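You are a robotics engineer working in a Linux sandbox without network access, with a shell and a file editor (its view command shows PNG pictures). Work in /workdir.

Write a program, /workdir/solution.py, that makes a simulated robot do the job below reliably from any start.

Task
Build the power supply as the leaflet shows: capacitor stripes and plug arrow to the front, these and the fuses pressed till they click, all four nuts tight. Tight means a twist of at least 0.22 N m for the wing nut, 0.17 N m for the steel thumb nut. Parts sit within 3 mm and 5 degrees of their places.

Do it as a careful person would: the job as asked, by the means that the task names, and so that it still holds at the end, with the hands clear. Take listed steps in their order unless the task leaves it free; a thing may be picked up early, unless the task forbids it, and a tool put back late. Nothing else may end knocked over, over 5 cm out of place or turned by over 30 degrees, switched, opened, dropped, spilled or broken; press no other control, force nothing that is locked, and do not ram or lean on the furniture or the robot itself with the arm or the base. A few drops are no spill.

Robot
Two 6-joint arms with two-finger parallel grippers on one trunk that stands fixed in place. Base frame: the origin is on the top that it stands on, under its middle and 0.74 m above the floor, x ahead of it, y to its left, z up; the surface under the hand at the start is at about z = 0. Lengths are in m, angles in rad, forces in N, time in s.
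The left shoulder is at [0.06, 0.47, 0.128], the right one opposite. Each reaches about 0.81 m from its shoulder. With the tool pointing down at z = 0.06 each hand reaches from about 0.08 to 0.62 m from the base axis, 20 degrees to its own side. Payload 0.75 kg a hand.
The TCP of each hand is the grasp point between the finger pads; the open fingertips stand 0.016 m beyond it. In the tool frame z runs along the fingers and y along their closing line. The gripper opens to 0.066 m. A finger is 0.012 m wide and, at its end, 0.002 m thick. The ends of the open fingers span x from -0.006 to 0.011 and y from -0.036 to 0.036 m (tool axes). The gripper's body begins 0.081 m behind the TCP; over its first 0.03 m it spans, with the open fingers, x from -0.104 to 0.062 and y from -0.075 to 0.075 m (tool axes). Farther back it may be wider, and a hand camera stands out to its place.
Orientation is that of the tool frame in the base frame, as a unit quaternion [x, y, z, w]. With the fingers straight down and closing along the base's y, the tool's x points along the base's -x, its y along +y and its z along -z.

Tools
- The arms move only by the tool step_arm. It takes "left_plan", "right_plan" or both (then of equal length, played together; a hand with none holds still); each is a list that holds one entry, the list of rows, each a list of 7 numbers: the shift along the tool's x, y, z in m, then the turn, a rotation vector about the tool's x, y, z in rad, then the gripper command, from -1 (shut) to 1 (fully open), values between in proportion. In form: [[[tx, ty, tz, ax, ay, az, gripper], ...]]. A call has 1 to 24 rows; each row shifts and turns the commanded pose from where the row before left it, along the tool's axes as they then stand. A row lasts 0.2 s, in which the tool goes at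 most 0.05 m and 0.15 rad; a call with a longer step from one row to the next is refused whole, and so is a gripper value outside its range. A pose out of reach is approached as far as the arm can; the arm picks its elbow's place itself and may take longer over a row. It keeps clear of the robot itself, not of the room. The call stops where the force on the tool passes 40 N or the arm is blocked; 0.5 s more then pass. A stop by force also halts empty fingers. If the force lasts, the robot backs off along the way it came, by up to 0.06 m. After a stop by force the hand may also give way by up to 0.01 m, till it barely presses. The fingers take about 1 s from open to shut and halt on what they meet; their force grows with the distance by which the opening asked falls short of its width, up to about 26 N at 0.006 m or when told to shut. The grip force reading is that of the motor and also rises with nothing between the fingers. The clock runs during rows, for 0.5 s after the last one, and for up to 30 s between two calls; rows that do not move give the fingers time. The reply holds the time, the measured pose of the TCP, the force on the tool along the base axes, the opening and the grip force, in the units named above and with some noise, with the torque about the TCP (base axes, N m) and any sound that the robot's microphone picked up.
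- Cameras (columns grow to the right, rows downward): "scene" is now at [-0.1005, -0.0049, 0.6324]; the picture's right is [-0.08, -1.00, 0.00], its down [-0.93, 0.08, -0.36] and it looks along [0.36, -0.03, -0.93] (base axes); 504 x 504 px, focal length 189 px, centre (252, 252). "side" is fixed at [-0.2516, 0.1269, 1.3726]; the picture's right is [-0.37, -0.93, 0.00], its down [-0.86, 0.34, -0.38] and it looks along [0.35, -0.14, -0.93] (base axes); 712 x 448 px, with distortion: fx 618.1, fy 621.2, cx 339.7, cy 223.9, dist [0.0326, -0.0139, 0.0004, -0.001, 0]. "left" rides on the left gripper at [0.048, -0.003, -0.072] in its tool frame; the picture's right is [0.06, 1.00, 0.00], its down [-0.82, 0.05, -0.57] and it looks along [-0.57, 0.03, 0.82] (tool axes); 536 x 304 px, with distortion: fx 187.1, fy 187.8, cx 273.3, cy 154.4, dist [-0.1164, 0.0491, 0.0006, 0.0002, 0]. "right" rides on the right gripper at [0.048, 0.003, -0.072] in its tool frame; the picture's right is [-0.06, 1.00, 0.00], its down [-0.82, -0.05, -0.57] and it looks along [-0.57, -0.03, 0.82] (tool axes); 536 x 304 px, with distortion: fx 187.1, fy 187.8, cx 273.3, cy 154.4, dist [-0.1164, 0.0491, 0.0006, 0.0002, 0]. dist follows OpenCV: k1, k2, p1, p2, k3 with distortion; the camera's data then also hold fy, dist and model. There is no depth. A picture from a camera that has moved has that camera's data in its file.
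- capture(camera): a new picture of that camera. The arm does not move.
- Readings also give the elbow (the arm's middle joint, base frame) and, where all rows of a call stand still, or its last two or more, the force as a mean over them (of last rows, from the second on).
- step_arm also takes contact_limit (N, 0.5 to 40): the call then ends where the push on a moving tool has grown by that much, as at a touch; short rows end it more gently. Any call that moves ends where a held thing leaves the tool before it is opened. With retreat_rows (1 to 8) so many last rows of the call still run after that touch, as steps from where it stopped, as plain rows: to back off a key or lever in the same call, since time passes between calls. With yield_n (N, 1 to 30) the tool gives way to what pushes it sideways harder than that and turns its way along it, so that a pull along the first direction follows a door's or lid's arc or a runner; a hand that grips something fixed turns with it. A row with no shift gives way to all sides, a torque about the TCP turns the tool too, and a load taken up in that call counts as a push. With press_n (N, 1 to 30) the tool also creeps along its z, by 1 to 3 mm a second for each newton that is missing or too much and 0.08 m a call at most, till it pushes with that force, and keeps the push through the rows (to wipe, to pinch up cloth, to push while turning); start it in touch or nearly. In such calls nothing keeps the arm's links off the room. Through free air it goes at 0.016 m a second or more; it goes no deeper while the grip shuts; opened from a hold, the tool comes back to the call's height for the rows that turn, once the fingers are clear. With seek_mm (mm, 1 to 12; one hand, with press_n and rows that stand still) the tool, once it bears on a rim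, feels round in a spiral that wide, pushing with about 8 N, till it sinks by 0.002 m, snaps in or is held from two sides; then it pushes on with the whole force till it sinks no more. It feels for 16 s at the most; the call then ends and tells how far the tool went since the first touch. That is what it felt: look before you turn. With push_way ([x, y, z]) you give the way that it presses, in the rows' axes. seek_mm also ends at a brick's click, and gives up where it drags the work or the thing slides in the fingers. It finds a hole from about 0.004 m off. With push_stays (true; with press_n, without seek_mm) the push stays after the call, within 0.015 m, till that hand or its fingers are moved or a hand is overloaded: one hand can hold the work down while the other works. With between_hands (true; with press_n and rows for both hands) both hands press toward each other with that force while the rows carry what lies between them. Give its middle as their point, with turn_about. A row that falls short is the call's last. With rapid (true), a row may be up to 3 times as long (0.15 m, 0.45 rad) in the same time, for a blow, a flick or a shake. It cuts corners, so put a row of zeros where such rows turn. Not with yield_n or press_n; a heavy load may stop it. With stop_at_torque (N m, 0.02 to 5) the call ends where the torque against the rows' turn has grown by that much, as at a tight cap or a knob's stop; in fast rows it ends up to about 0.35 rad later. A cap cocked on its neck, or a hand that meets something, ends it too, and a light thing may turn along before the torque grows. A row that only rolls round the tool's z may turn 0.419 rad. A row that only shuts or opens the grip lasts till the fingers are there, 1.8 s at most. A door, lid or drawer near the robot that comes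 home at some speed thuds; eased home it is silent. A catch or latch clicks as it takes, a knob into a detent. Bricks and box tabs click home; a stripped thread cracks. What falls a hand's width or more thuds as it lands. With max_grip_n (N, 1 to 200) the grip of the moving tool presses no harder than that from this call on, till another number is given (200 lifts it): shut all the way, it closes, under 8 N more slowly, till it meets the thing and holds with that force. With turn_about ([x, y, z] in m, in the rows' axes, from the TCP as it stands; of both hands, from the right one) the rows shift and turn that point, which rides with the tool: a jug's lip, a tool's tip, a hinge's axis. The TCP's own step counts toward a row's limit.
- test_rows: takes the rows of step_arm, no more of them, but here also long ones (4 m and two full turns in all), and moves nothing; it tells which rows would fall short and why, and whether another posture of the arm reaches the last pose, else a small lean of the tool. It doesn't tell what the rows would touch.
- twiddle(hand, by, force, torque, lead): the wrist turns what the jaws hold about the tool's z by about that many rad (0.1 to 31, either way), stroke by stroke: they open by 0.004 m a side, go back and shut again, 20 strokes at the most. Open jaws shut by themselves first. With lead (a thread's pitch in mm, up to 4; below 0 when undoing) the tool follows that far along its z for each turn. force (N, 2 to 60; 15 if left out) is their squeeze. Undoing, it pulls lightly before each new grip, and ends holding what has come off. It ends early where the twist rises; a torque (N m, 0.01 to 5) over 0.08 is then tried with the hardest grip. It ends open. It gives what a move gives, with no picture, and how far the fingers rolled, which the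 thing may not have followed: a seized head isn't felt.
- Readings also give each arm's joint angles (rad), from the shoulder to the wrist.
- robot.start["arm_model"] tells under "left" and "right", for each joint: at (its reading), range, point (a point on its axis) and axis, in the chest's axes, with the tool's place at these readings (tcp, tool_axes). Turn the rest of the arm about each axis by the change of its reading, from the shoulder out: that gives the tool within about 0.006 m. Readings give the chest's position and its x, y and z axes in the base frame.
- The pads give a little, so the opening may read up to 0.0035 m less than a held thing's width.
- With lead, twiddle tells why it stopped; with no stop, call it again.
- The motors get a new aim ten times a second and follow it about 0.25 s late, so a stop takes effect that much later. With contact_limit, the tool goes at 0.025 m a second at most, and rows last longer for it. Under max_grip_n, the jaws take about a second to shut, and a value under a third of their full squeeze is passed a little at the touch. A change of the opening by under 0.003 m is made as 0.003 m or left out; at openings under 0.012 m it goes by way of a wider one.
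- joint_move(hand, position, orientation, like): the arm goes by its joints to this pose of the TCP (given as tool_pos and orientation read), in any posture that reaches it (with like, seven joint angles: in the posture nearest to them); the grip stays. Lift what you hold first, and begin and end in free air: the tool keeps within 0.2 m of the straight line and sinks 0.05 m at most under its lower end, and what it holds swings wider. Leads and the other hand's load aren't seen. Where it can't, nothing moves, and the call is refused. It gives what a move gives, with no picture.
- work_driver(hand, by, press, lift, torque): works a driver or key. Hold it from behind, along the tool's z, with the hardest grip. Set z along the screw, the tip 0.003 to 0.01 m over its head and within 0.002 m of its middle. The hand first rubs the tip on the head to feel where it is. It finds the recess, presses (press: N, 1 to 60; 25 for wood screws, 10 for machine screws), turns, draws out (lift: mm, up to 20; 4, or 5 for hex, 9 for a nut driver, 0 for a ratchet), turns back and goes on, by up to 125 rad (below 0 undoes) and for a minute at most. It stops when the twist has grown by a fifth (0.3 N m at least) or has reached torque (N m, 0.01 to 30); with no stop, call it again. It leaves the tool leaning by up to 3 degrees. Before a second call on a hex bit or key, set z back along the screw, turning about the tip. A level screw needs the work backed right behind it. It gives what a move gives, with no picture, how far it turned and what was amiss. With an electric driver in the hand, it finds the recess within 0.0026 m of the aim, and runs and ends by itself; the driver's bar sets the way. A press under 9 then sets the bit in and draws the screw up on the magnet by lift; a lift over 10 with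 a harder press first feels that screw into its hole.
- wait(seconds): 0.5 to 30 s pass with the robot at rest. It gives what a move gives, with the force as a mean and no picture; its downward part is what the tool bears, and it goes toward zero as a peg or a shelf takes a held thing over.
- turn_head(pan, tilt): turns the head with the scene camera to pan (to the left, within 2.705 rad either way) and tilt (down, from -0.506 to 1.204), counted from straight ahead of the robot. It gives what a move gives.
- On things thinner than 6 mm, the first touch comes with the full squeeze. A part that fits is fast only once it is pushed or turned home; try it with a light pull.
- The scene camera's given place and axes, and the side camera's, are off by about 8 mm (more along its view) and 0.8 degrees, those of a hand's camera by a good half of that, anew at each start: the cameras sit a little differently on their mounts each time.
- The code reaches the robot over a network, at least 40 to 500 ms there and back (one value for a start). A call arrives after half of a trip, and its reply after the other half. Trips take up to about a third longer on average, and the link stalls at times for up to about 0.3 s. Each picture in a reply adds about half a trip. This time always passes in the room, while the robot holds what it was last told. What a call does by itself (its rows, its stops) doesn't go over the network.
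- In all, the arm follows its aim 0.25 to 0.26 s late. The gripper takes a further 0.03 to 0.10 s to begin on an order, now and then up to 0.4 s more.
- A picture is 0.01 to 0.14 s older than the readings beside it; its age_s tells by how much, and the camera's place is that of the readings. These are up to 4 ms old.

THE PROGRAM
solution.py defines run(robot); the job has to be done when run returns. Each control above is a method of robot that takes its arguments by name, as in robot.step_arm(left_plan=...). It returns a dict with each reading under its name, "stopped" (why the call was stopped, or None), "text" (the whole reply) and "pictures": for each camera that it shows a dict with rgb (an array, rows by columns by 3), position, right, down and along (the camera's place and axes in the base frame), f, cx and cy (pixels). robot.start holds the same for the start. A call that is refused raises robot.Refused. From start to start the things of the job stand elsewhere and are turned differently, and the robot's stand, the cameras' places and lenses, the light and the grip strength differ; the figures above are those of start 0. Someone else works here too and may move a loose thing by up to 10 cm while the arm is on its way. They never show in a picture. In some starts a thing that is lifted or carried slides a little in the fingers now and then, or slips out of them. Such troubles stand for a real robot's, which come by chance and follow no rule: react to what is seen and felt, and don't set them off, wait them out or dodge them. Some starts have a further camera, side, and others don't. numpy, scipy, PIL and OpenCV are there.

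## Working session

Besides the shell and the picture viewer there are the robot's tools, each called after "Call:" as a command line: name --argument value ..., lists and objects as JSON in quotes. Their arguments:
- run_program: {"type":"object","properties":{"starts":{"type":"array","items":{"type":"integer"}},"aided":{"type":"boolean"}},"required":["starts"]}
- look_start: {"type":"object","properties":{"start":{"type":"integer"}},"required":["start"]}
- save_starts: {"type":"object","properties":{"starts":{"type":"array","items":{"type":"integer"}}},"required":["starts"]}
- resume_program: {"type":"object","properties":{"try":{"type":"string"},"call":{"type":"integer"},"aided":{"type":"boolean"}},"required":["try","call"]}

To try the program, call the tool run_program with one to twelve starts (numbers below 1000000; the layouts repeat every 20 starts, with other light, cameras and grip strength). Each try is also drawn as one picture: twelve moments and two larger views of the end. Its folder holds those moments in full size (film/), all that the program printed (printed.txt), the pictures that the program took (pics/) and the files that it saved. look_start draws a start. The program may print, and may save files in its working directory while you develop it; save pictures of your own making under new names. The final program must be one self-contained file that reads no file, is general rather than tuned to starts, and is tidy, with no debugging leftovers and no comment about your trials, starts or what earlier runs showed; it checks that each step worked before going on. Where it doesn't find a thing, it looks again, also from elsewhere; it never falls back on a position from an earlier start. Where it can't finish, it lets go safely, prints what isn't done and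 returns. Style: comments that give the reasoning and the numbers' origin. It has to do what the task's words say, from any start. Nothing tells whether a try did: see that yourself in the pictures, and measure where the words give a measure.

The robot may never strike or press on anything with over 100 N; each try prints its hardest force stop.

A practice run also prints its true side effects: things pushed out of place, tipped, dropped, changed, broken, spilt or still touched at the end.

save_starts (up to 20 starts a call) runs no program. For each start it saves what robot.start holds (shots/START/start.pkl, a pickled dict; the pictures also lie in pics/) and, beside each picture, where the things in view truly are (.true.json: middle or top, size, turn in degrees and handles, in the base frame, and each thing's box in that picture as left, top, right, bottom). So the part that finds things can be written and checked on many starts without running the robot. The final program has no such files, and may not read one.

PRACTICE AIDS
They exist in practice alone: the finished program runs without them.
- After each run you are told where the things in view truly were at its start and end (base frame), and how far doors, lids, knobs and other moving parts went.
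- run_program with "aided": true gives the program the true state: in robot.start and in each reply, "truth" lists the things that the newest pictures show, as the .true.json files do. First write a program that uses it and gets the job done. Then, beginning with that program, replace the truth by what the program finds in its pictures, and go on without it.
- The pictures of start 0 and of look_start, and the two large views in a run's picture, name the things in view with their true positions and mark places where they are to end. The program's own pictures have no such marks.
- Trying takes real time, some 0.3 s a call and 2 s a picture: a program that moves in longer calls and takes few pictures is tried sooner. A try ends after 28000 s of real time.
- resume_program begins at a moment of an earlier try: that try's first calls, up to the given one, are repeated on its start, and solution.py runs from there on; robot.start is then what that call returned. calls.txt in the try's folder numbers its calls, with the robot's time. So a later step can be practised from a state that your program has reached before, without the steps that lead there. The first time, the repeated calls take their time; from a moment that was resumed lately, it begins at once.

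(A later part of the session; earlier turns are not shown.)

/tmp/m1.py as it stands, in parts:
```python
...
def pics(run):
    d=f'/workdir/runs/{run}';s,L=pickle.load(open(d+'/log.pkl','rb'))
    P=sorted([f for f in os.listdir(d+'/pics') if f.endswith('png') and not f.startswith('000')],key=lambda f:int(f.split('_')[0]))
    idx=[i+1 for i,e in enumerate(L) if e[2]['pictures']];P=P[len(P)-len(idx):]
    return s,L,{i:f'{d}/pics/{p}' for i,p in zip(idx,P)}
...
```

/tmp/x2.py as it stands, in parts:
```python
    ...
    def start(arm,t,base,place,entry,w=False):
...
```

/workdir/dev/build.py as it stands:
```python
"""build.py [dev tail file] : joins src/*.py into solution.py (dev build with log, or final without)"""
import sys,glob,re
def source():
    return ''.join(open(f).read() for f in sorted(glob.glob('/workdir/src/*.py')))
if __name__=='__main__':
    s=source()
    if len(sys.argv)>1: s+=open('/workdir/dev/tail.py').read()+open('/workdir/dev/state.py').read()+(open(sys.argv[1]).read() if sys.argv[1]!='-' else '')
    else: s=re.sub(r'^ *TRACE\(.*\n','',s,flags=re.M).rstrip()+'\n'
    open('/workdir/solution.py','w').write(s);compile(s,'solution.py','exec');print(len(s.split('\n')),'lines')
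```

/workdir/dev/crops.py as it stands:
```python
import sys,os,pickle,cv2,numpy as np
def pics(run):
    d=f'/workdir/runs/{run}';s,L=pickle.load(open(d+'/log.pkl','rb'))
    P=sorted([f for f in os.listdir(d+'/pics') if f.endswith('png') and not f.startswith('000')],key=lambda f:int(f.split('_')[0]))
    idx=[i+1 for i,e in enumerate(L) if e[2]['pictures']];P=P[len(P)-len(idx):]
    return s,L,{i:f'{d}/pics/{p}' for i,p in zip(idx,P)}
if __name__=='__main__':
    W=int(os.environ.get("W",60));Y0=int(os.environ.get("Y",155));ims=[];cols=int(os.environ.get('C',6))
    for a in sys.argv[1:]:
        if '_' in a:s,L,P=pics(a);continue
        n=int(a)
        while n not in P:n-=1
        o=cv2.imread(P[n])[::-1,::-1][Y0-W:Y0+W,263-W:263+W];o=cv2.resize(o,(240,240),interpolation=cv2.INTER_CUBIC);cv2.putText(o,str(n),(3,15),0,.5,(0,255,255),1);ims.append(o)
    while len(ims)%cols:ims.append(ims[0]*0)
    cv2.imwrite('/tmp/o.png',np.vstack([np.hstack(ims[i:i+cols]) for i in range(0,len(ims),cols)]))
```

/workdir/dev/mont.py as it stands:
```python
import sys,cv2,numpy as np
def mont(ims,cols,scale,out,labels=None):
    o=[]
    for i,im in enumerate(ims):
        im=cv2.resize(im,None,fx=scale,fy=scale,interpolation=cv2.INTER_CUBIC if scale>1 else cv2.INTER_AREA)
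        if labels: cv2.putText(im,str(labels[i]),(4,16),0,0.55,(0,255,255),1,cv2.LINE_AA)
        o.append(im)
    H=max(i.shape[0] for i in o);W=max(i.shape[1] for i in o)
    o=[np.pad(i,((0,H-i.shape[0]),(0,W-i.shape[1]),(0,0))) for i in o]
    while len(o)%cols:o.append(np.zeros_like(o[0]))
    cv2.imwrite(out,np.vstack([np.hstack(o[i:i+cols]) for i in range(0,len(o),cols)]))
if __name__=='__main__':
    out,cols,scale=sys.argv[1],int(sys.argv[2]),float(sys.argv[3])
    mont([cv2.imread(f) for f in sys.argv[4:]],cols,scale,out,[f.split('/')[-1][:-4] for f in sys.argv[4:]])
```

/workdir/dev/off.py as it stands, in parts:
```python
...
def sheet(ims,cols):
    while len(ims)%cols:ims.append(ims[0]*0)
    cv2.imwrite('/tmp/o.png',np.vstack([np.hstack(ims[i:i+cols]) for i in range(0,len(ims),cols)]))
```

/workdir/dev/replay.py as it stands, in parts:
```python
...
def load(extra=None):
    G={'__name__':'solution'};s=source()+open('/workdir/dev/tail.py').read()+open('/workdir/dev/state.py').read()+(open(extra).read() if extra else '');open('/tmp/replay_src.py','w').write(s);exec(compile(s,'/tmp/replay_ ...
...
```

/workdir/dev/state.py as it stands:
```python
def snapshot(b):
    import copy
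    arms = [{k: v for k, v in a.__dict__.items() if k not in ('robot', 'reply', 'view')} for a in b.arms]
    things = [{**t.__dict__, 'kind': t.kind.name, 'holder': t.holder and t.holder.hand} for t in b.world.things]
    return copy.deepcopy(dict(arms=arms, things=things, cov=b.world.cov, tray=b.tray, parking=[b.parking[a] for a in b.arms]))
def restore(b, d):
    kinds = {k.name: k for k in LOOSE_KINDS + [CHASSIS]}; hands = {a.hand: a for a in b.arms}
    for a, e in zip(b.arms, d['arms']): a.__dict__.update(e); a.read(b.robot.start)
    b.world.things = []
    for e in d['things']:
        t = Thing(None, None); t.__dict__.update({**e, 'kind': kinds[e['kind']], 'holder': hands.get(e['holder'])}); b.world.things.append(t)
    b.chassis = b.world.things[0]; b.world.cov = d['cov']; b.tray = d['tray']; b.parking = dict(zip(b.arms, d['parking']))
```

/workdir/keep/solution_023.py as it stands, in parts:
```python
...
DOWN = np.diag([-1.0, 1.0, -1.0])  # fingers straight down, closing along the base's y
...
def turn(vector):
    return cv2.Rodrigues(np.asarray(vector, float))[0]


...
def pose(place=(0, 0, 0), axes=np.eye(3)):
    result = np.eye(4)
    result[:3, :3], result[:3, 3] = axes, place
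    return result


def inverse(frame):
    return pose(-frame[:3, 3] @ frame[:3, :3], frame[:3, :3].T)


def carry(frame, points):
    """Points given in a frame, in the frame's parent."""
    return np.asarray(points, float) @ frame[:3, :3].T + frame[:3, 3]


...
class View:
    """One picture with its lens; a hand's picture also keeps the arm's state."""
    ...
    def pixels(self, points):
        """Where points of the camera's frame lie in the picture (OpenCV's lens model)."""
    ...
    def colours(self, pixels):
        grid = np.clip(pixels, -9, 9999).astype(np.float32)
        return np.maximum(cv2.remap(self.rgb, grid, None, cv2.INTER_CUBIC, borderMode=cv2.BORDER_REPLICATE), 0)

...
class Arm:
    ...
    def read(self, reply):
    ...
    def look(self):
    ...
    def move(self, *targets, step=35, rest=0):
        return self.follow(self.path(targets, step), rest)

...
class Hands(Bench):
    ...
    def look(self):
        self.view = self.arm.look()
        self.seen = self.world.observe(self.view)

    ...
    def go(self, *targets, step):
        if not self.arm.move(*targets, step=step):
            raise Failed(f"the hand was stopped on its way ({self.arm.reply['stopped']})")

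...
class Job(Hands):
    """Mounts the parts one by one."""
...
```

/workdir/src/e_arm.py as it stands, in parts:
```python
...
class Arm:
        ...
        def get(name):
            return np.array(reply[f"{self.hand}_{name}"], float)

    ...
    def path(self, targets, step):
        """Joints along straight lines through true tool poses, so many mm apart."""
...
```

```bash
cd /workdir && ls runs/023_start85/pics | grep png | tail -85 | head -40| tr '\n' ' '; cat dev/replay.py; cat dev/off.py; cat dev/drops.py; cat dev/exp_drop2.py; cat runs/023_start85/pics/498_right.json
```

```text
392_right.png 394_right.png 396_right.png 399_right.png 401_right.png 411_right.png 414_right.png 416_right.png 418_right.png 420_right.png 423_right.png 425_right.png 433_right.png 436_right.png 438_right.png 440_right.png 442_right.png 445_right.png 447_right.png 454_right.png 457_right.png 460_right.png 462_right.png 464_right.png 467_right.png 469_right.png 475_right.png 477_right.png 479_right.png 481_right.png 483_right.png 490_right.png 492_right.png 494_right.png 496_right.png 498_right.png 500_right.png 502_right.png 504_right.png 506_right.png """replays a try's replies to the present source"""
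import sys,pickle,cv2,numpy as np
sys.path.insert(0,'/workdir/dev')
from build import source
from mont import mont
class End(BaseException):pass
class Fake:
    replay=True
    class Refused(Exception):pass
    def __init__(s,run,upto=1e9):
        s.d=f'/workdir/runs/{run}';s.start,s.log=pickle.load(open(s.d+'/log.pkl','rb'));s.i=0;s.upto=upto
        import os;s.pics=sorted([f for f in os.listdir(s.d+'/pics') if f.endswith('png') and not f.startswith('000')],key=lambda f:int(f.split('_')[0]))
        s.pics=s.pics[len(s.pics)-sum(len(e[2]['pictures']) for e in s.log):]
    def __getattr__(s,name):
        def call(**k):
            if s.i>=min(len(s.log),s.upto) or s.log[s.i][0]!=name:print('replay ends at',s.i,name);raise End
            o=s.log[s.i][2];s.i+=1
            for c,p in o['pictures'].items():p['rgb']=cv2.imread(f'{s.d}/pics/{s.pics.pop(0)}')[...,::-1]
            return o
        return call
def load(extra=None):
    G={'__name__':'solution'};s=source()+open('/workdir/dev/tail.py').read()+open('/workdir/dev/state.py').read()+(open(extra).read() if extra else '');open('/tmp/replay_src.py','w').write(s);exec(compile(s,'/tmp/replay_src.py','exec'),G);return G
def play(G,run,upto=1e9):
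    try:G['run'](Fake(run,upto))
    except End:pass
def overlay(G,world,view,things=None,sc=2,zoom=None):
    o=cv2.resize(view.rgb.astype(np.uint8)[...,::-1],None,fx=sc,fy=sc,interpolation=cv2.INTER_CUBIC);cam=world.camera(view);sol=world.solids();c=None
    for t in things or world.things:
        if t.pose is None:continue
        f=t.where(view.joints if t.holder is view.arm else None);rel=G['inverse'](cam)@f
        P=G['carry'](f,t.kind.seen_from(G['inverse'](rel)[:3,3])[0]);keep,u,n,_=world._edges(view,t.kind,rel,~world.hidden(P,cam[:3,3],sol))
        if t is zoom:c=view.pixels(G['carry'](rel,[0,0,t.kind.face*.6]))
        if not len(u):continue
        off,ok=view.edge_offsets(u,n,t.kind.edges[keep,9:12],2)
        for p,g in zip((u+.5)*sc-.5,ok&(abs(off)<.8)):cv2.circle(o,(int(p[0]+.5),int(p[1]+.5)),1,(0,255,0) if g else (255,0,255),-1)
    if c is not None:o=cv2.getRectSubPix(o,(400,400),tuple(float(x) for x in (c+.5)*sc))
    return np.ascontiguousarray(o[::-1,::-1])
def load_run(run):
    G={'__name__':'solution'};f=f'/workdir/runs/{run}/solution.py';exec(compile(open(f).read(),f,'exec'),G);return G
def truth(G):
    for n,k,o in G['LOG'][::-1]:
        if o.get('truth'):return o['truth']
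"""offline harness: the present source on the stored state and picture of a look"""
import sys;sys.path.insert(0,'/workdir/dev')
from replay import *
from crops import pics
G=load();globals().update({k:v for k,v in G.items() if not k.startswith('__') and k not in('run','play')})
class Run:
    def __init__(s,run):
        s.start,s.L,s.P=pics(run);s.S=pickle.load(open(f'/workdir/states/{run}.pkl','rb'));s.old=run<'015'
    def at(s,n,state=None):
        class R:start=s.start
        b=G.get('Job',G['Hands'])(R);R.start=[e[2] for e in s.L[:n] if e[0]!='capture'][-1];restore(b,s.S[state or n])
        if s.old and WING_NUT.width<20:
            for t in b.world.things:
                if t.kind is WING_NUT and t.pose is not None:t.pose=t.pose@pose(axes=turn(Z*np.pi/2))
        h=s.L[n-1][1]['camera'];arm=b.arms[h=='right'];p=dict(s.L[n-1][2]['pictures'][h]);p['rgb']=cv2.imread(s.P[n])[...,::-1]
        v=View(p,arm);v.locate();return b,v
def sheet(ims,cols):
    while len(ims)%cols:ims.append(ims[0]*0)
    cv2.imwrite('/tmp/o.png',np.vstack([np.hstack(ims[i:i+cols]) for i in range(0,len(ims),cols)]))
import sys;sys.path.insert(0,'/workdir/dev')
from off import *
import glob
def cases(pattern='016_*'):
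    out=[]
    for d in sorted(glob.glob(f'/workdir/runs/{pattern}')):
        run=d.split('/')[-1];start,L,P=pics(run)
        for D in pickle.load(open(d+'/drops.pkl','rb')):
            D['run']=run;D['start']=start;D['views']=[];T=[]
            for n in range(D['n0']+1,D['n1']+1):
                if n in P:
                    h=L[n-1][1]['camera'];D['views'].append((h,L[n-1][2]['pictures'][h],P[n],L[n-2][2]));T+=[t for t in L[n-1][2].get('truth',[]) if D['kind'] in t['name']]
            known=[t['pose'][:3,3] for t in D['state']['things'] if t['kind']==D['kind'] and t['pose'] is not None]+[np.array(c['true']['centre'])*1000 for c in out if c['run']==run and c['kind']==D['kind'] and c['true']]
            T=[t for t in T if all(length(np.array(t['centre'][:2])*1000-k[:2])>4 for k in known)]
            D['true']=min(T[::-1],key=lambda t:length(np.array(t['centre'][:2])*1000-D['was'][:2,3])//8,default=None);out.append(D)
    return out
def setup(D):
    class R:start=D['start']
    b=Job(R);restore(b,D['state']);V=[]
    for h,p,f,o in D['views']:
        b.arm=b.arms[h=='right'];b.arm.read(o);v=View({**p,'rgb':cv2.imread(f)[...,::-1]},b.arm);v.locate();V.append(v)
    return b,b.world.things[D['index']],V
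if __name__=='__main__':
    C=cases();pickle.dump(C,open('/workdir/states/drops.pkl','wb'))
    for kind in LOOSE_KINDS:
        print(kind.name,' '.join(f"{i}:"+(f"t{c['true']['tilt']}z{c['true']['foot_top_z'][0]*1000:.0f}d{length(np.array(c['true']['centre'][:2])*1000-c['was'][:2,3]):.0f}" if c['true'] else '?') for i,c in enumerate(C) if c['kind']==kind.name))

def drop(job, bring, thing, share):
    """carries the held thing toward its seat and lets it fall on the way"""
    arm = job.arm; move = arm.move
    def cut(*targets, step=35, rest=0):
        if step != 25: return move(*targets, step=step, rest=rest)
        path = arm.path(targets, step); k = min(int(share * len(path)) + 1, len(path)); play = arm.play
        def opened(rows):
            rows = rows + [[0, 0, 0, 0, 0, 0, -1] for _ in range(max(k + 2 - len(path), 0))]
            arm.grip = min((arm.opening + 4) / 33 - 1, 1)
            for r in rows[-3:]: r[6] = arm.grip
            return play(rows)
        arm.play = opened
        try: arm.follow(path[:k + 2])
        finally: del arm.play
        arm.send([], rest=2); arm.grip = -1.0
        raise Failed('dropped on purpose')
    arm.move = cut
    try: bring(thing)
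    finally: del arm.move
def experiment(robot):
    seed = int(abs(robot.start['left_contact_force'][2] * 1000 + robot.start['pictures']['scene']['rgb'].sum())); rng = np.random.default_rng(seed)
    job = Job(robot); job.survey(); S = leaflet(); bring = job.bring
    if rng.random() < 0.33: plan = [(0, 1), (1, 1), (2, 2), (3, 1), (4, 1)]
    else: plan = [(8, 0), (9, 0), (10, 0), (11, 0), (12, 3), (16, 0)]
    for i, falls in plan:
        job.seats = [S[i]]; free = [t for t in job.world.things if t.kind is S[i].kind and not t.mounted]
        thing = min(free, key=lambda t: t.pose[1, 3]) if i == 16 else free[0]
        shares = [rng.uniform(0.35, 0.8), rng.uniform(0.3, 0.9), rng.uniform(0.5, 1.05)][:falls]
        job.bring = lambda t: drop(job, bring, t, shares.pop(0)) if shares else bring(t)
        try: job.mount(thing)
        except Failed as e:
            TRACE('say', 'STOPPED', traceback.format_exc()); print('STOPPED', e); break
    job.recover(); job.park()
{"position": [0.2374, -0.1483, 0.1854], "right": [0.8212, 0.5631, -0.0924], "down": [0.5141, -0.6597, 0.5481], "along": [0.2477, -0.4976, -0.8313], "f": 187.1, "cx": 273.3, "cy": 154.4, "fy": 187.8, "dist": [-0.1164, 0.0491, 0.0006, 0.0002, 0], "model": "radial", "age_s": 0.032}
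```

```bash
cd /workdir && python3 - <<'E'
import cv2,sys
sys.path.insert(0,'dev')
from mont import mont
ns=[477,479,481,483,490,492,494,496,498,500,502,504]
mont([cv2.imread(f'runs/023_start85/pics/{n}_right.png')[::-1,::-1].copy() for n in ns],3,0.9,'/tmp/o.png',ns)
E
sed -n 425,470p runs/023_start85/calls.txt | tr '\n' ';'
```

```text
425 612.1 s step_arm;426 613.3 s step_arm;427 614.5 s step_arm;428 615.7 s step_arm;429 618.1 s step_arm;430 618.2 s capture;431 621.5 s step_arm;432 621.6 s capture;433 623.6 s step_arm;434 623.7 s capture;435 625.2 s step_arm;436 625.2 s capture;437 627.5 s step_arm;438 627.5 s capture;439 629.0 s step_arm;440 632.3 s step_arm;441 634.1 s step_arm;442 635.7 s step_arm;443 639.9 s step_arm;444 640.0 s capture;445 642.4 s step_arm;446 642.5 s capture;447 644.3 s step_arm;448 644.4 s capture;449 646.8 s step_arm;450 646.9 s capture;451 652.7 s step_arm;452 652.8 s capture;453 655.2 s step_arm;454 655.3 s capture;455 657.1 s step_arm;456 657.2 s capture;457 659.6 s step_arm;458 659.7 s capture;459 665.5 s step_arm;460 665.5 s capture;461 668.1 s step_arm;462 668.1 s capture;463 670.0 s step_arm;464 670.0 s capture;465 672.7 s step_arm;466 672.8 s capture;467 677.3 s step_arm;468 679.7 s step_arm;469 679.8 s capture;470 682.5 s step_arm;
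```

View /tmp/o.png

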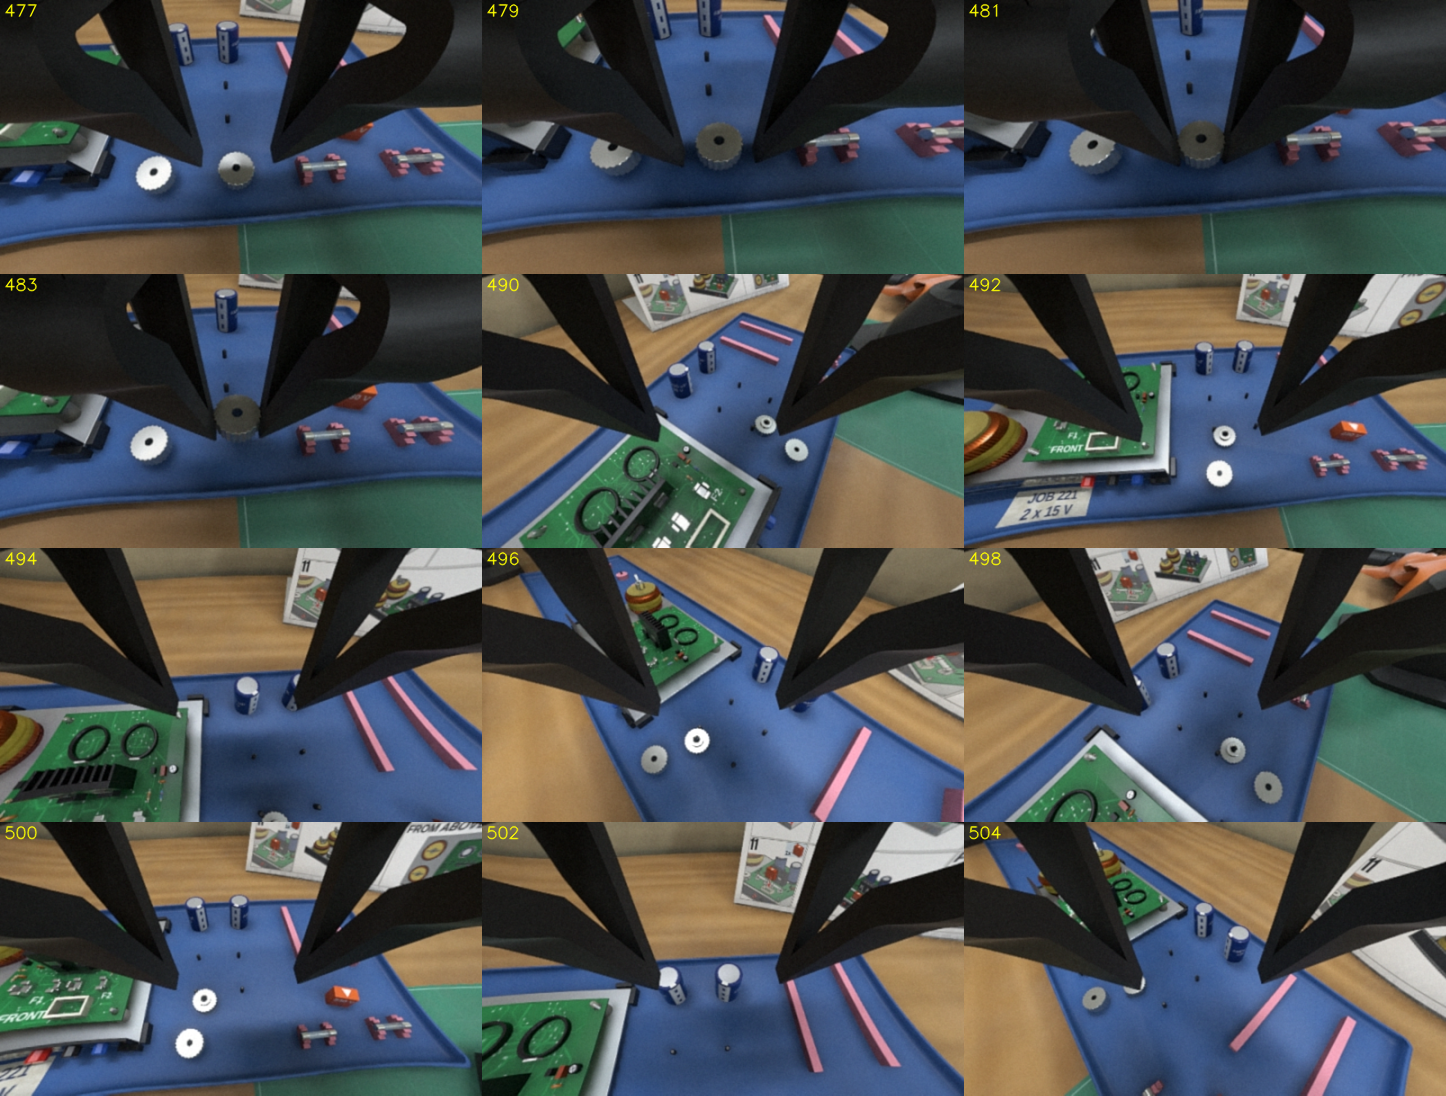

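```bash
cd /workdir && cat > solution.py <<'E'
def run(robot):
    print(robot.start["text"])
E
python3 - <<'E'
import cv2,sys,os
sys.path.insert(0,'dev')
from mont import mont
d='runs/023_start79/pics'
P=sorted([f for f in os.listdir(d) if f.endswith('png')],key=lambda f:int(f.split('_')[0]))[-28:-4]
W=75
mont([cv2.imread(f'{d}/{p}')[::-1,::-1][150-W:150+W,263-W:263+W].copy() for p in P],6,1.6,'/tmp/o.png',[p[:3] for p in P])
E
```

```text
(no output)
```

View /tmp/o.png

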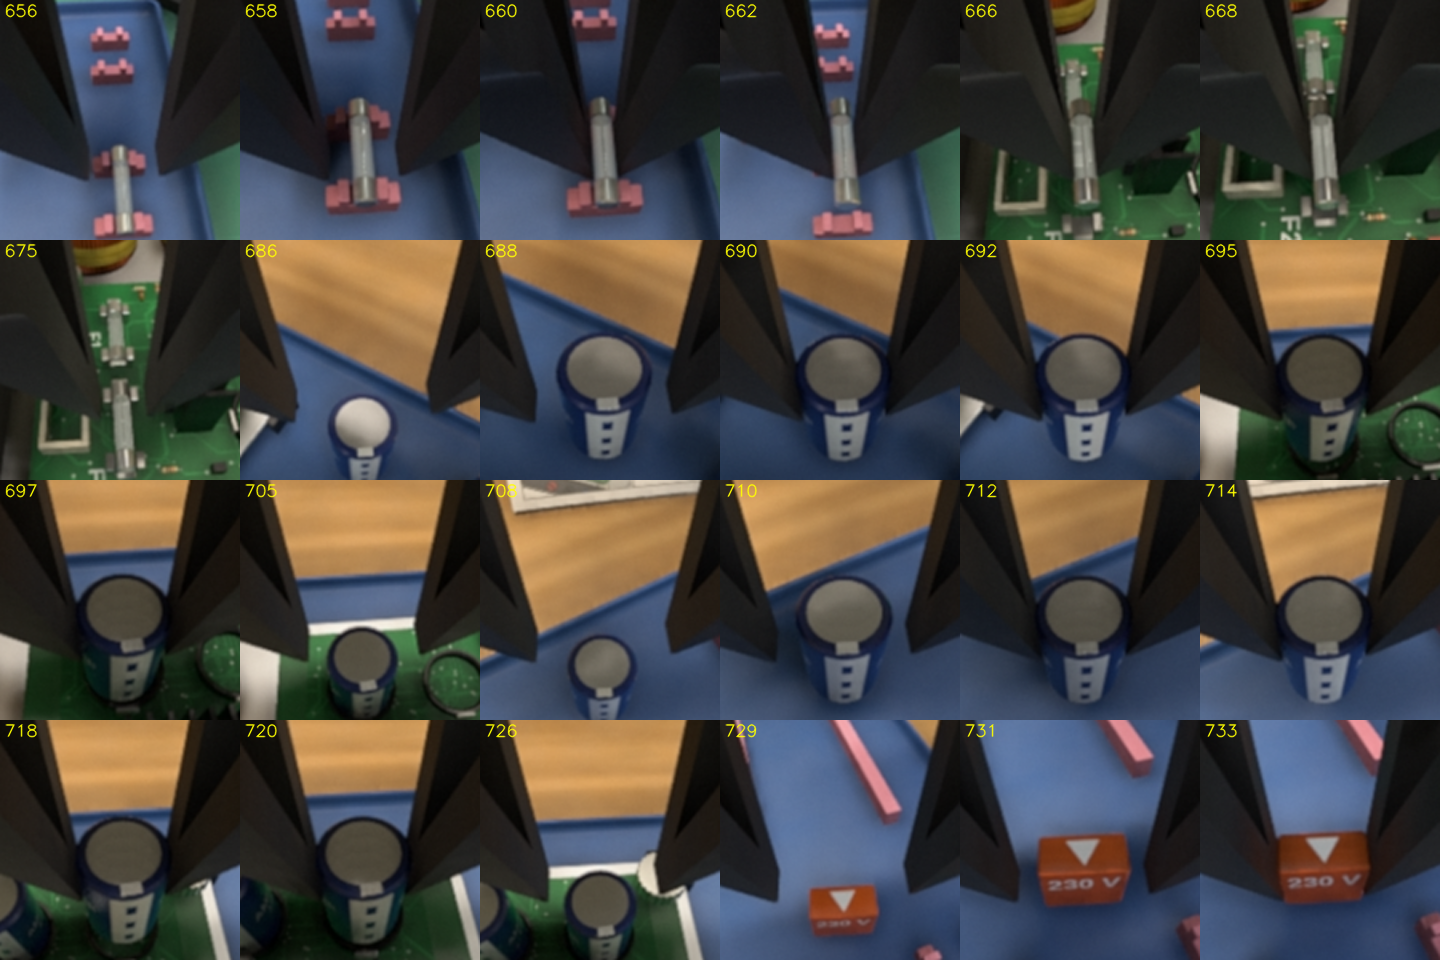

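Call:
resume_program --try "023_start84" --call 330

```text
start 84: the program ran to its end; ended at 530 s after 0 calls; force stops 0; side effects: none; picture: runs/024_start84/film.png
truly, at the start (base frame, m): red rubber pad middle [0.327, 0.235, 0.016], turned -90.0 degrees; ring transformer middle [0.203, 0.24, 0.019], turned -90.0 degrees; clamp disc middle [0.32, 0.323, 0.016], turned -90.0 degrees; red rubber pad middle [0.327, 0.153, 0.016], turned -90.0 degrees; ring transformer middle [0.203, 0.153, 0.019], turned -90.0 degrees; clamp disc middle [0.21, 0.323, 0.016], turned -90.0 degrees; white spacer middle [0.28, -0.175, 0.012], turned -90.0 degrees; white spacer middle [0.235, -0.175, 0.012], turned -90.0 degrees; white spacer middle [0.28, -0.223, 0.012], turned -90.0 degrees; white spacer middle [0.235, -0.223, 0.012], turned -90.0 degrees; regulator board middle [0.307, -0.33, 0.031], turned -90.0 degrees; wing nut middle [0.268, 0.277, 0.014], turned -78.0 degrees; wing nut middle [0.268, 0.195, 0.014], turned -103.0 degrees; steel thumb nut middle [0.185, -0.173, 0.012], turned -90.0 degrees; steel thumb nut middle [0.185, -0.227, 0.012], turned -90.0 degrees; blue capacitor middle [0.337, -0.173, 0.025], turned -55.0 degrees
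truly, at the end (base frame, m): red rubber pad middle [0.229, 0.058, 0.015], turned -90.0 degrees; ring transformer middle [0.303, 0.058, 0.031], turned -90.0 degrees; clamp disc middle [0.231, 0.057, 0.046], turned -105.0 degrees; red rubber pad middle [0.303, 0.058, 0.015], turned -90.0 degrees; ring transformer middle [0.231, 0.058, 0.031], turned -90.0 degrees; clamp disc middle [0.303, 0.057, 0.046], turned -90.0 degrees; white spacer middle [0.28, -0.175, 0.012], turned -90.0 degrees; white spacer middle [0.235, -0.175, 0.012], turned -90.0 degrees; white spacer middle [0.28, -0.223, 0.012], turned -90.0 degrees; white spacer middle [0.235, -0.223, 0.012], turned -90.0 degrees; regulator board middle [0.307, -0.33, 0.031], turned -90.0 degrees; wing nut middle [0.304, 0.058, 0.056], turned 70.0 degrees; wing nut middle [0.23, 0.058, 0.056], turned -120.0 degrees; steel thumb nut middle [0.185, -0.173, 0.012], turned -90.0 degrees; steel thumb nut middle [0.185, -0.227, 0.012], turned -90.0 degrees; blue capacitor middle [0.337, -0.173, 0.025], turned -55.0 degrees
time_s: 529.5
left_tool_pos: [0.3051, 0.0614, 0.0648]
left_orientation: [0.93, 0.365, 0.01, -0.027]
left_contact_force: [-0.9, 1.2, 0.0]
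left_torque: [-0.06, -0.05, 0.0]
left_grip_width: 0.0437
left_gripper_force: 0.1
left_joint angles: [1.042, 0.525, 0.0, 1.363, -0.03, 1.306, -1.344]
left_elbow: [0.162, 0.2961, 0.3582]
left hand out of reach, approached as far as the arm can: row 1 (row 1: the arm can't take that pose from this posture; short by 0.0 m and 0.052 rad)
right_tool_pos: [0.209, -0.358, 0.1094]
right_orientation: [-0.002, 1.0, 0.002, -0.001]
right_contact_force: [1.0, 0.6, -0.8]
right_torque: [-0.04, -0.05, -0.01]
right_grip_width: 0.066
right_gripper_force: 0.1
right_joint angles: [0.641, -0.503, 0.0, 2.45, 0.005, 1.196, 0.635]
right_elbow: [-0.014, -0.5249, 0.4202]
left joints allow a turn about the tool's z of: [1.571, -4.363]
chest position: [0.0, -0.0, 0.1279]
chest axes: [[1.0, 0.0, 0.0], [0.0, 1.0, 0.0], [0.0, 0.0, 1.0]]
head pan, tilt: [0.009, 0.846]
```

```bash
cd /workdir && cp keep/solution_023.py solution.py; ls runs/023_start84/pics | grep json | tail -4 | while read f; do echo $f; cut -c1-170 runs/023_start84/pics/$f; echo; done; grep -h "out of reach" runs/0*/said.txt | cut -c1-260 | sort | uniq -c | sort -rn | head -20; grep -l "out of reach" runs/0*/said.txt
```

```text
342_left.json
{"position": [0.2683, 0.0362, 0.1375], "right": [-0.5111, 0.8586, 0.04], "down": [0.7002, 0.3889, 0.5988], "along": [0.4985, 0.334, -0.7999], "f": 187.1, "cx": 273.3, "cy

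358_left.json
{"position": [0.332, 0.102, 0.1432], "right": [0.8663, -0.4988, -0.0275], "down": [-0.4112, -0.7432, 0.5278], "along": [-0.2837, -0.4459, -0.849], "f": 187.1, "cx": 273.3

361_left.json
{"position": [0.3272, 0.101, 0.1377], "right": [0.8818, -0.4711, -0.0205], "down": [-0.3883, -0.7503, 0.5349], "along": [-0.2673, -0.4638, -0.8447], "f": 187.1, "cx": 273

363_left.json
{"position": [0.3293, 0.098, 0.1399], "right": [0.8754, -0.483, -0.0184], "down": [-0.3995, -0.7443, 0.5352], "along": [-0.2722, -0.4613, -0.8445], "f": 187.1, "cx": 273.

      1 [237 536s]    >> right hand out of reach, approached as far as the arm can: row 3 (row 3: joint 6 at its end (1 is at the shoulder); short by 0.001 m and 0.244 rad)
      1 [205 338s]    >> right hand out of reach, approached as far as the arm can: row 24 (row 24: the arm would meet the robot's body; short by 0.005 m and 0.0 rad)
      1 [143 1027s]    >> left hand out of reach, approached as far as the arm can: row 6 (row 6: joint 6 at its end (1 is at the shoulder); short by 0.001 m and 0.367 rad)
runs/012_start3/said.txt
runs/014_start5/said.txt
runs/016_start29/said.txt
```

```bash
cd /workdir && export OMP_NUM_THREADS=1 OPENBLAS_NUM_THREADS=1; ls runs/016_start18 runs/021_start62 runs/018_start30; cat dev/exp_drop.py; python3 - <<'E'
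import pickle,glob,numpy as np
R={}
for d in sorted(glob.glob('runs/016_*')):
    start,L=pickle.load(open(d+'/log.pkl','rb'));out=[]
    for D in pickle.load(open(d+'/drops.pkl','rb')):
        T=[]
        for n in range(D['n0']+1,D['n1']+1):
            T+=[t for t in L[n-1][2].get('truth',[]) if D['kind'] in t['name']]
        known=[t['pose'][:3,3] for t in D['state']['things'] if t['kind']==D['kind'] and t['pose'] is not None]+[np.array(c[1]['centre'])*1000 for c in out if c[0]==D['kind'] and c[1]]
        T=[t for t in T if all(np.linalg.norm(np.array(t['centre'][:2])*1000-k[:2])>4 for k in known)]
        t=min(T[::-1],key=lambda t:np.linalg.norm(np.array(t['centre'][:2])*1000-D['was'][:2,3])//8,default=None);out.append((D['kind'],t))
        R.setdefault(D['kind'],[]).append(f"t{t['tilt']}z{t['foot_top_z'][0]*1000:.0f}d{np.linalg.norm(np.array(t['centre'][:2])*1000-D['was'][:2,3]):.0f}h{D['was'][2,3]:.0f}" if t else '?')
for k,v in R.items():print(k,' '.join(v))
print(t)
E
grep -h "left the tool" runs/0{12,13,14,15,19,20,21}_*/said.txt | grep '>>' | cut -c1-150; grep -l "left the tool" runs/0{12,13,14,15,19,20,21}_*/said.txt
```

```text
runs/016_start18:
calls.txt
drops.pkl
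film.png
log.pkl
printed.txt
said.txt
solution.py

runs/018_start30:
calls.txt
film.png
log.pkl
printed.txt
said.txt
solution.py

runs/021_start62:
calls.txt
film.png
log.pkl
printed.txt
said.txt
solution.py

DROPS = []
def drop(job, thing, rng):
    """carries the held thing toward its seat and lets it fall on the way"""
    arm = job.arm; move = arm.move; share = rng.uniform(0.1, 1.08)
    def cut(*targets, step=35, rest=0):
        if step != 25: return move(*targets, step=step, rest=rest)
        path = arm.path(targets, step); k = min(int(share * len(path)) + 1, len(path)); play = arm.play
        def opened(rows):
            rows = rows + [[0, 0, 0, 0, 0, 0, -1] for _ in range(max(k + 2 - len(path), 0))]
            arm.grip = min((arm.opening + 4) / 33 - 1, 1)
            for r in rows[-3:]: r[6] = arm.grip
            return play(rows)
        arm.play = opened
        try: arm.follow(path[:k + 2])
        finally: del arm.play
        raise Failed('dropped on purpose')
    arm.move = cut
    try: job.bring(thing)
    finally: del arm.move
def experiment(robot):
    seed = int(abs(robot.start['left_contact_force'][2] * 1000 + robot.start['pictures']['scene']['rgb'].sum())); rng = np.random.default_rng(seed)
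    job = Job(robot); job.survey(); S = leaflet()
    if rng.random() < 0.45: plan = [(0, 0), (2, 0), (4, 0), (6, 1), (7, 1), (5, 1), (3, 1), (1, 1), (11, 1), (10, 1), (8, 1), (9, 1), (12, 1)]
    else: plan = [(8, 0), (9, 0), (10, 0), (11, 0), (12, 0), (13, 1), (14, 1), (15, 1), (16, 1), (17, 1), (18, 1), (19, 1)]
    used = []
    for i, fall in plan:
        job.seats = [S[i]]; thing = next(t for t in job.world.things if t.kind is S[i].kind and t not in used); used.append(thing)
        try:
            if not fall: job.mount(thing); continue
            TRACE('say', '=====', thing.kind.name)
            first = len(LOG); before = thing.pose[:3, 3].copy()
            job.pick(thing, job.seat()); drop(job, thing, rng)
        except Failed as e:
            TRACE('say', 'MISHAP', e); arm = job.arm; held = job.held
            if not held: job.rise(110); continue
            was = thing.where(); job.held = None; thing.lose(); arm.push = 0; arm.set_opening(arm.opening + 8); job.rise(110); arm.set_opening(66, wait=False)
            spot = thing.last_place + 20 * unit(before - thing.last_place); n0 = len(LOG)
            for x, y, h, yaw, lean in ((0, 0, 110, -1.5, 0.25), (0, 0, 100, -0.7, 0), (-30, 0, 100, 0, -0.2), (30, 0, 100, 0, 0.3), (0, 0, 100, 0.7, 0), (0, 0, 110, 1.5, 0.25)):
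                for view in job.view_from(arm, spot + (x, y, 0), h, yaw, lean): job.world.observe(view)
            DROPS.append(dict(index=job.world.things.index(thing), kind=thing.kind.name, first=first, n0=n0, n1=len(LOG), was=was, before=before, state=snapshot(job)))
            pickle.dump(DROPS, open('drops.pkl', 'wb'))
        except TypeError: pass
thumb nut t180z30d43h59 t90z2d28h64 t0z30d26h57 t0z35d3h58 t15z25d19h57 t0z5d25h60 t90z26d32h59 t180z5d49h65 t0z5d26h57 t180z5d43h65 t14z25d34h60 t52z0d35h65 t0z5d19h56 t180z5d46h64 t38z21d30h59 t180z5d37h64 t29z23d19h59 t0z35d6h57 t90z0d21h57 t180z5d47h65
fuse ? ? ? ? ? ? ? ? ? ? ? ? ? ? ? ? ? ?
capacitor ? t84z5d72h73 ? t88z32d6h55 t0z5d54h73 t90z2d62h56 t0z5d147h73 t90z4d80h72 ? t0z31d3h54 t0z5d148h54 t90z4d103h74 t0z5d150h55 t90z0d47h72 t90z-1d163h73 ? t0z5d34h73 t0z31d6h54 ? t0z5d56h72
plug ? ? ? ? ? ? ? ? ? ?
wing nut t0z5d80h74 t0z14d11h75 t0z5d76h73 t0z14d25h75
clamp disc t0z5d81h76 t45z3d49h76
transformer t0z5d60h78 t0z5d73h74
pad t61z5d17h73 t26z5d74h78
spacer t0z5d58h55 t180z14d26h51 t0z14d52h64 t0z14d21h59 t90z5d70h54 t0z14d2h52 t0z5d67h63 t90z3d60h57
board t0z15d82h58 t4z12d88h61
None
[163 225s]    >> stopped in row 1 (right hand): the held thing left the tool; the commanded pose is now the measured one
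[430 763s]    >> stopped in row 8 (right hand): the held thing left the tool; the commanded pose is now the measured one
[431 677s]    >> stopped in row 8 (right hand): the held thing left the tool; the commanded pose is now the measured one
[202 342s]    >> stopped in row 11 (left hand): the held thing left the tool; the commanded pose is now the measured one
[461 737s]    >> stopped in row 8 (right hand): the held thing left the tool; the commanded pose is now the measured one
runs/012_start2/said.txt
runs/015_start17/said.txt
runs/019_start43/said.txt
runs/019_start46/said.txt
runs/021_start62/said.txt
```

```bash
cd /workdir && export OMP_NUM_THREADS=1; python3 - <<'E'
import cv2,sys,os,glob,numpy as np
# stripe position of a held capacitor in each picture
for d in sorted(glob.glob('runs/023_*')):
    P=sorted([f for f in os.listdir(d+'/pics') if f.endswith('right.png')],key=lambda f:int(f.split('_')[0]))[-34:]
    out=[]
    for p in P:
        im=cv2.imread(f'{d}/pics/{p}')[::-1,::-1].astype(float)
        L=np.log(im+12);w=(L[...,2]-L[...,0])[184:204,235:295].mean(0)
        top=(L[...,2]-L[...,0])[150:160,255:275].mean()
        g=np.gradient(w);a=g[:30].argmax();b=30+g[30:].argmin()
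        if g[a]>0.1 and g[b]<-0.1 and 17<b-a<26 and top>-0.25:
            f=lambda i:(abs(g[i-2:i+3])@np.arange(i-2,i+3))/abs(g[i-2:i+3]).sum()
            out.append(f'{p[:3]}:{(f(a)+f(b))/2:.1f}')
    print(d[-2:],' '.join(out))
E
```

```text
75 
76 699:25.8 701:25.8 703:25.9 706:25.7 708:25.8 720:25.1 722:26.0 724:26.0 728:26.2 730:26.0 734:26.1
77 697:35.1 699:34.8 701:34.8 704:34.8 706:34.8 720:34.6 722:34.4 724:34.4 727:34.3 729:34.3
78 688:25.5 690:27.4 692:27.4 695:27.3 697:27.3 711:26.9 713:27.5 715:27.5 718:27.6 720:27.6
79 695:32.6 697:32.7
80 717:28.5 719:28.6 721:28.6 724:28.4 726:28.4 739:30.3 742:29.5 744:29.5 747:29.6 749:29.5
81 711:24.1 713:22.0 715:22.0 718:22.1 720:22.3 746:23.6 748:21.9 750:22.0 753:22.0 755:21.8
82 685:24.2 687:23.8 689:23.8 692:23.6 694:23.7 706:21.6 708:24.1 710:24.1 713:24.3 715:24.3
83 677:23.4 679:22.6 681:22.6 684:22.5 686:22.6 698:21.4
84 
85 
86 681:34.0 683:35.6 685:35.9 688:35.3 690:36.1 703:34.3 705:35.8 707:35.7 710:35.2 712:36.1
```

```bash
cd /workdir
cat > dev/exp_shape.py <<'E'

def experiment(robot):
    job = Job(robot); left, right = job.arms
    print(right.limits)
    right.move(pose((330, -120, 130), DOWN))
    ax = turn(-X * 1.2) @ turn(-Z * np.pi / 2) @ DOWN
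    left.move(pose((330, 60, 250), ax)); left.look()
    left.move(pose((400, 40, 220), ax)); left.look()
    left.move(pose((280, 40, 220), ax)); left.look()
E
python3 dev/build.py dev/exp_shape.py
```

```text
1883 lines
```

Call:
run_program --starts '[0]' --aided true

```text
start 0: the program ran to its end; ended at 11 s after 7 calls; force stops 0; side effects: none; picture: runs/025_start0/film.png
truly, at the start (base frame, m): red rubber pad middle [0.327, 0.235, 0.016], turned -90.0 degrees; ring transformer middle [0.203, 0.24, 0.019], turned -90.0 degrees; clamp disc middle [0.32, 0.323, 0.016], turned -90.0 degrees; red rubber pad middle [0.327, 0.153, 0.016], turned -90.0 degrees; ring transformer middle [0.203, 0.153, 0.019], turned -90.0 degrees; clamp disc middle [0.21, 0.323, 0.016], turned -90.0 degrees; white spacer middle [0.28, -0.175, 0.012], turned -90.0 degrees; white spacer middle [0.235, -0.175, 0.012], turned -90.0 degrees; white spacer middle [0.28, -0.223, 0.012], turned -90.0 degrees; white spacer middle [0.235, -0.223, 0.012], turned -90.0 degrees; regulator board middle [0.307, -0.33, 0.031], turned -90.0 degrees; wing nut middle [0.268, 0.277, 0.014], turned -78.0 degrees; wing nut middle [0.268, 0.195, 0.014], turned -103.0 degrees; steel thumb nut middle [0.185, -0.173, 0.012], turned -90.0 degrees; steel thumb nut middle [0.185, -0.227, 0.012], turned -90.0 degrees; blue capacitor middle [0.337, -0.173, 0.025], turned -55.0 degrees
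truly, at the end (base frame, m): red rubber pad middle [0.327, 0.235, 0.016], turned -90.0 degrees; ring transformer middle [0.203, 0.24, 0.019], turned -90.0 degrees; clamp disc middle [0.32, 0.323, 0.016], turned -90.0 degrees; red rubber pad middle [0.327, 0.153, 0.016], turned -90.0 degrees; ring transformer middle [0.203, 0.153, 0.019], turned -90.0 degrees; clamp disc middle [0.21, 0.323, 0.016], turned -90.0 degrees; white spacer middle [0.28, -0.175, 0.012], turned -90.0 degrees; white spacer middle [0.235, -0.175, 0.012], turned -90.0 degrees; white spacer middle [0.28, -0.223, 0.012], turned -90.0 degrees; white spacer middle [0.235, -0.223, 0.012], turned -90.0 degrees; regulator board middle [0.307, -0.33, 0.031], turned -90.0 degrees; wing nut middle [0.268, 0.277, 0.014], turned -78.0 degrees; wing nut middle [0.268, 0.195, 0.014], turned -103.0 degrees; steel thumb nut middle [0.185, -0.173, 0.012], turned -90.0 degrees; steel thumb nut middle [0.185, -0.227, 0.012], turned -90.0 degrees; blue capacitor middle [0.337, -0.173, 0.025], turned -55.0 degrees
[[-3.05  3.05]
 [-1.82  1.22]
 [ 0.03  3.11]
 [-3.05  3.05]
 [-1.83  2.2 ]
 [-3.05  3.05]]
end 7 10.4 0
```

```bash
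cd /workdir && cp keep/solution_023.py solution.py; cat > dev/shape.py <<'E'
import sys;sys.path.insert(0,'/workdir/dev')
from off import *
start,L,P=pics('025_start0')
class R:pass
R.start=start
b=Job(R);left,right=b.arms;ims=[]
for n in P:
    right.read(L[n-2][2]);v=View({**L[n-1][2]['pictures']['left'],'rgb':cv2.imread(P[n])[...,::-1]})
    # rectified onto the tool's x-z plane
    xs,zs=np.arange(-150,130,.5),np.arange(-230,40,.5)
    g=np.stack([*np.meshgrid(xs,zs)],-1);pts=np.stack([g[...,0],0*g[...,0],g[...,1]],-1)
    im=np.clip(255*(v.colours(v.pixels(carry(inverse(v.told)@right.told,pts)))/255)**.55,0,255).astype(np.uint8)[...,::-1].copy()
    for x in range(-150,130,50):
        for z in range(-200,40,50):cv2.circle(im,(int((x+150)*2),int((z+230)*2)),2,(0,255,255),-1)
    cv2.rectangle(im,((150-104)*2,(230-111)*2),((150+62)*2,(230-81)*2),(0,0,255));cv2.circle(im,((150+48)*2,(230-72)*2),4,(0,255,0),1);cv2.circle(im,(300,460),4,(0,255,0),1)
    ims.append(im)
sheet(ims,3)
E
python3 dev/shape.py
```

```text
(no output)
```

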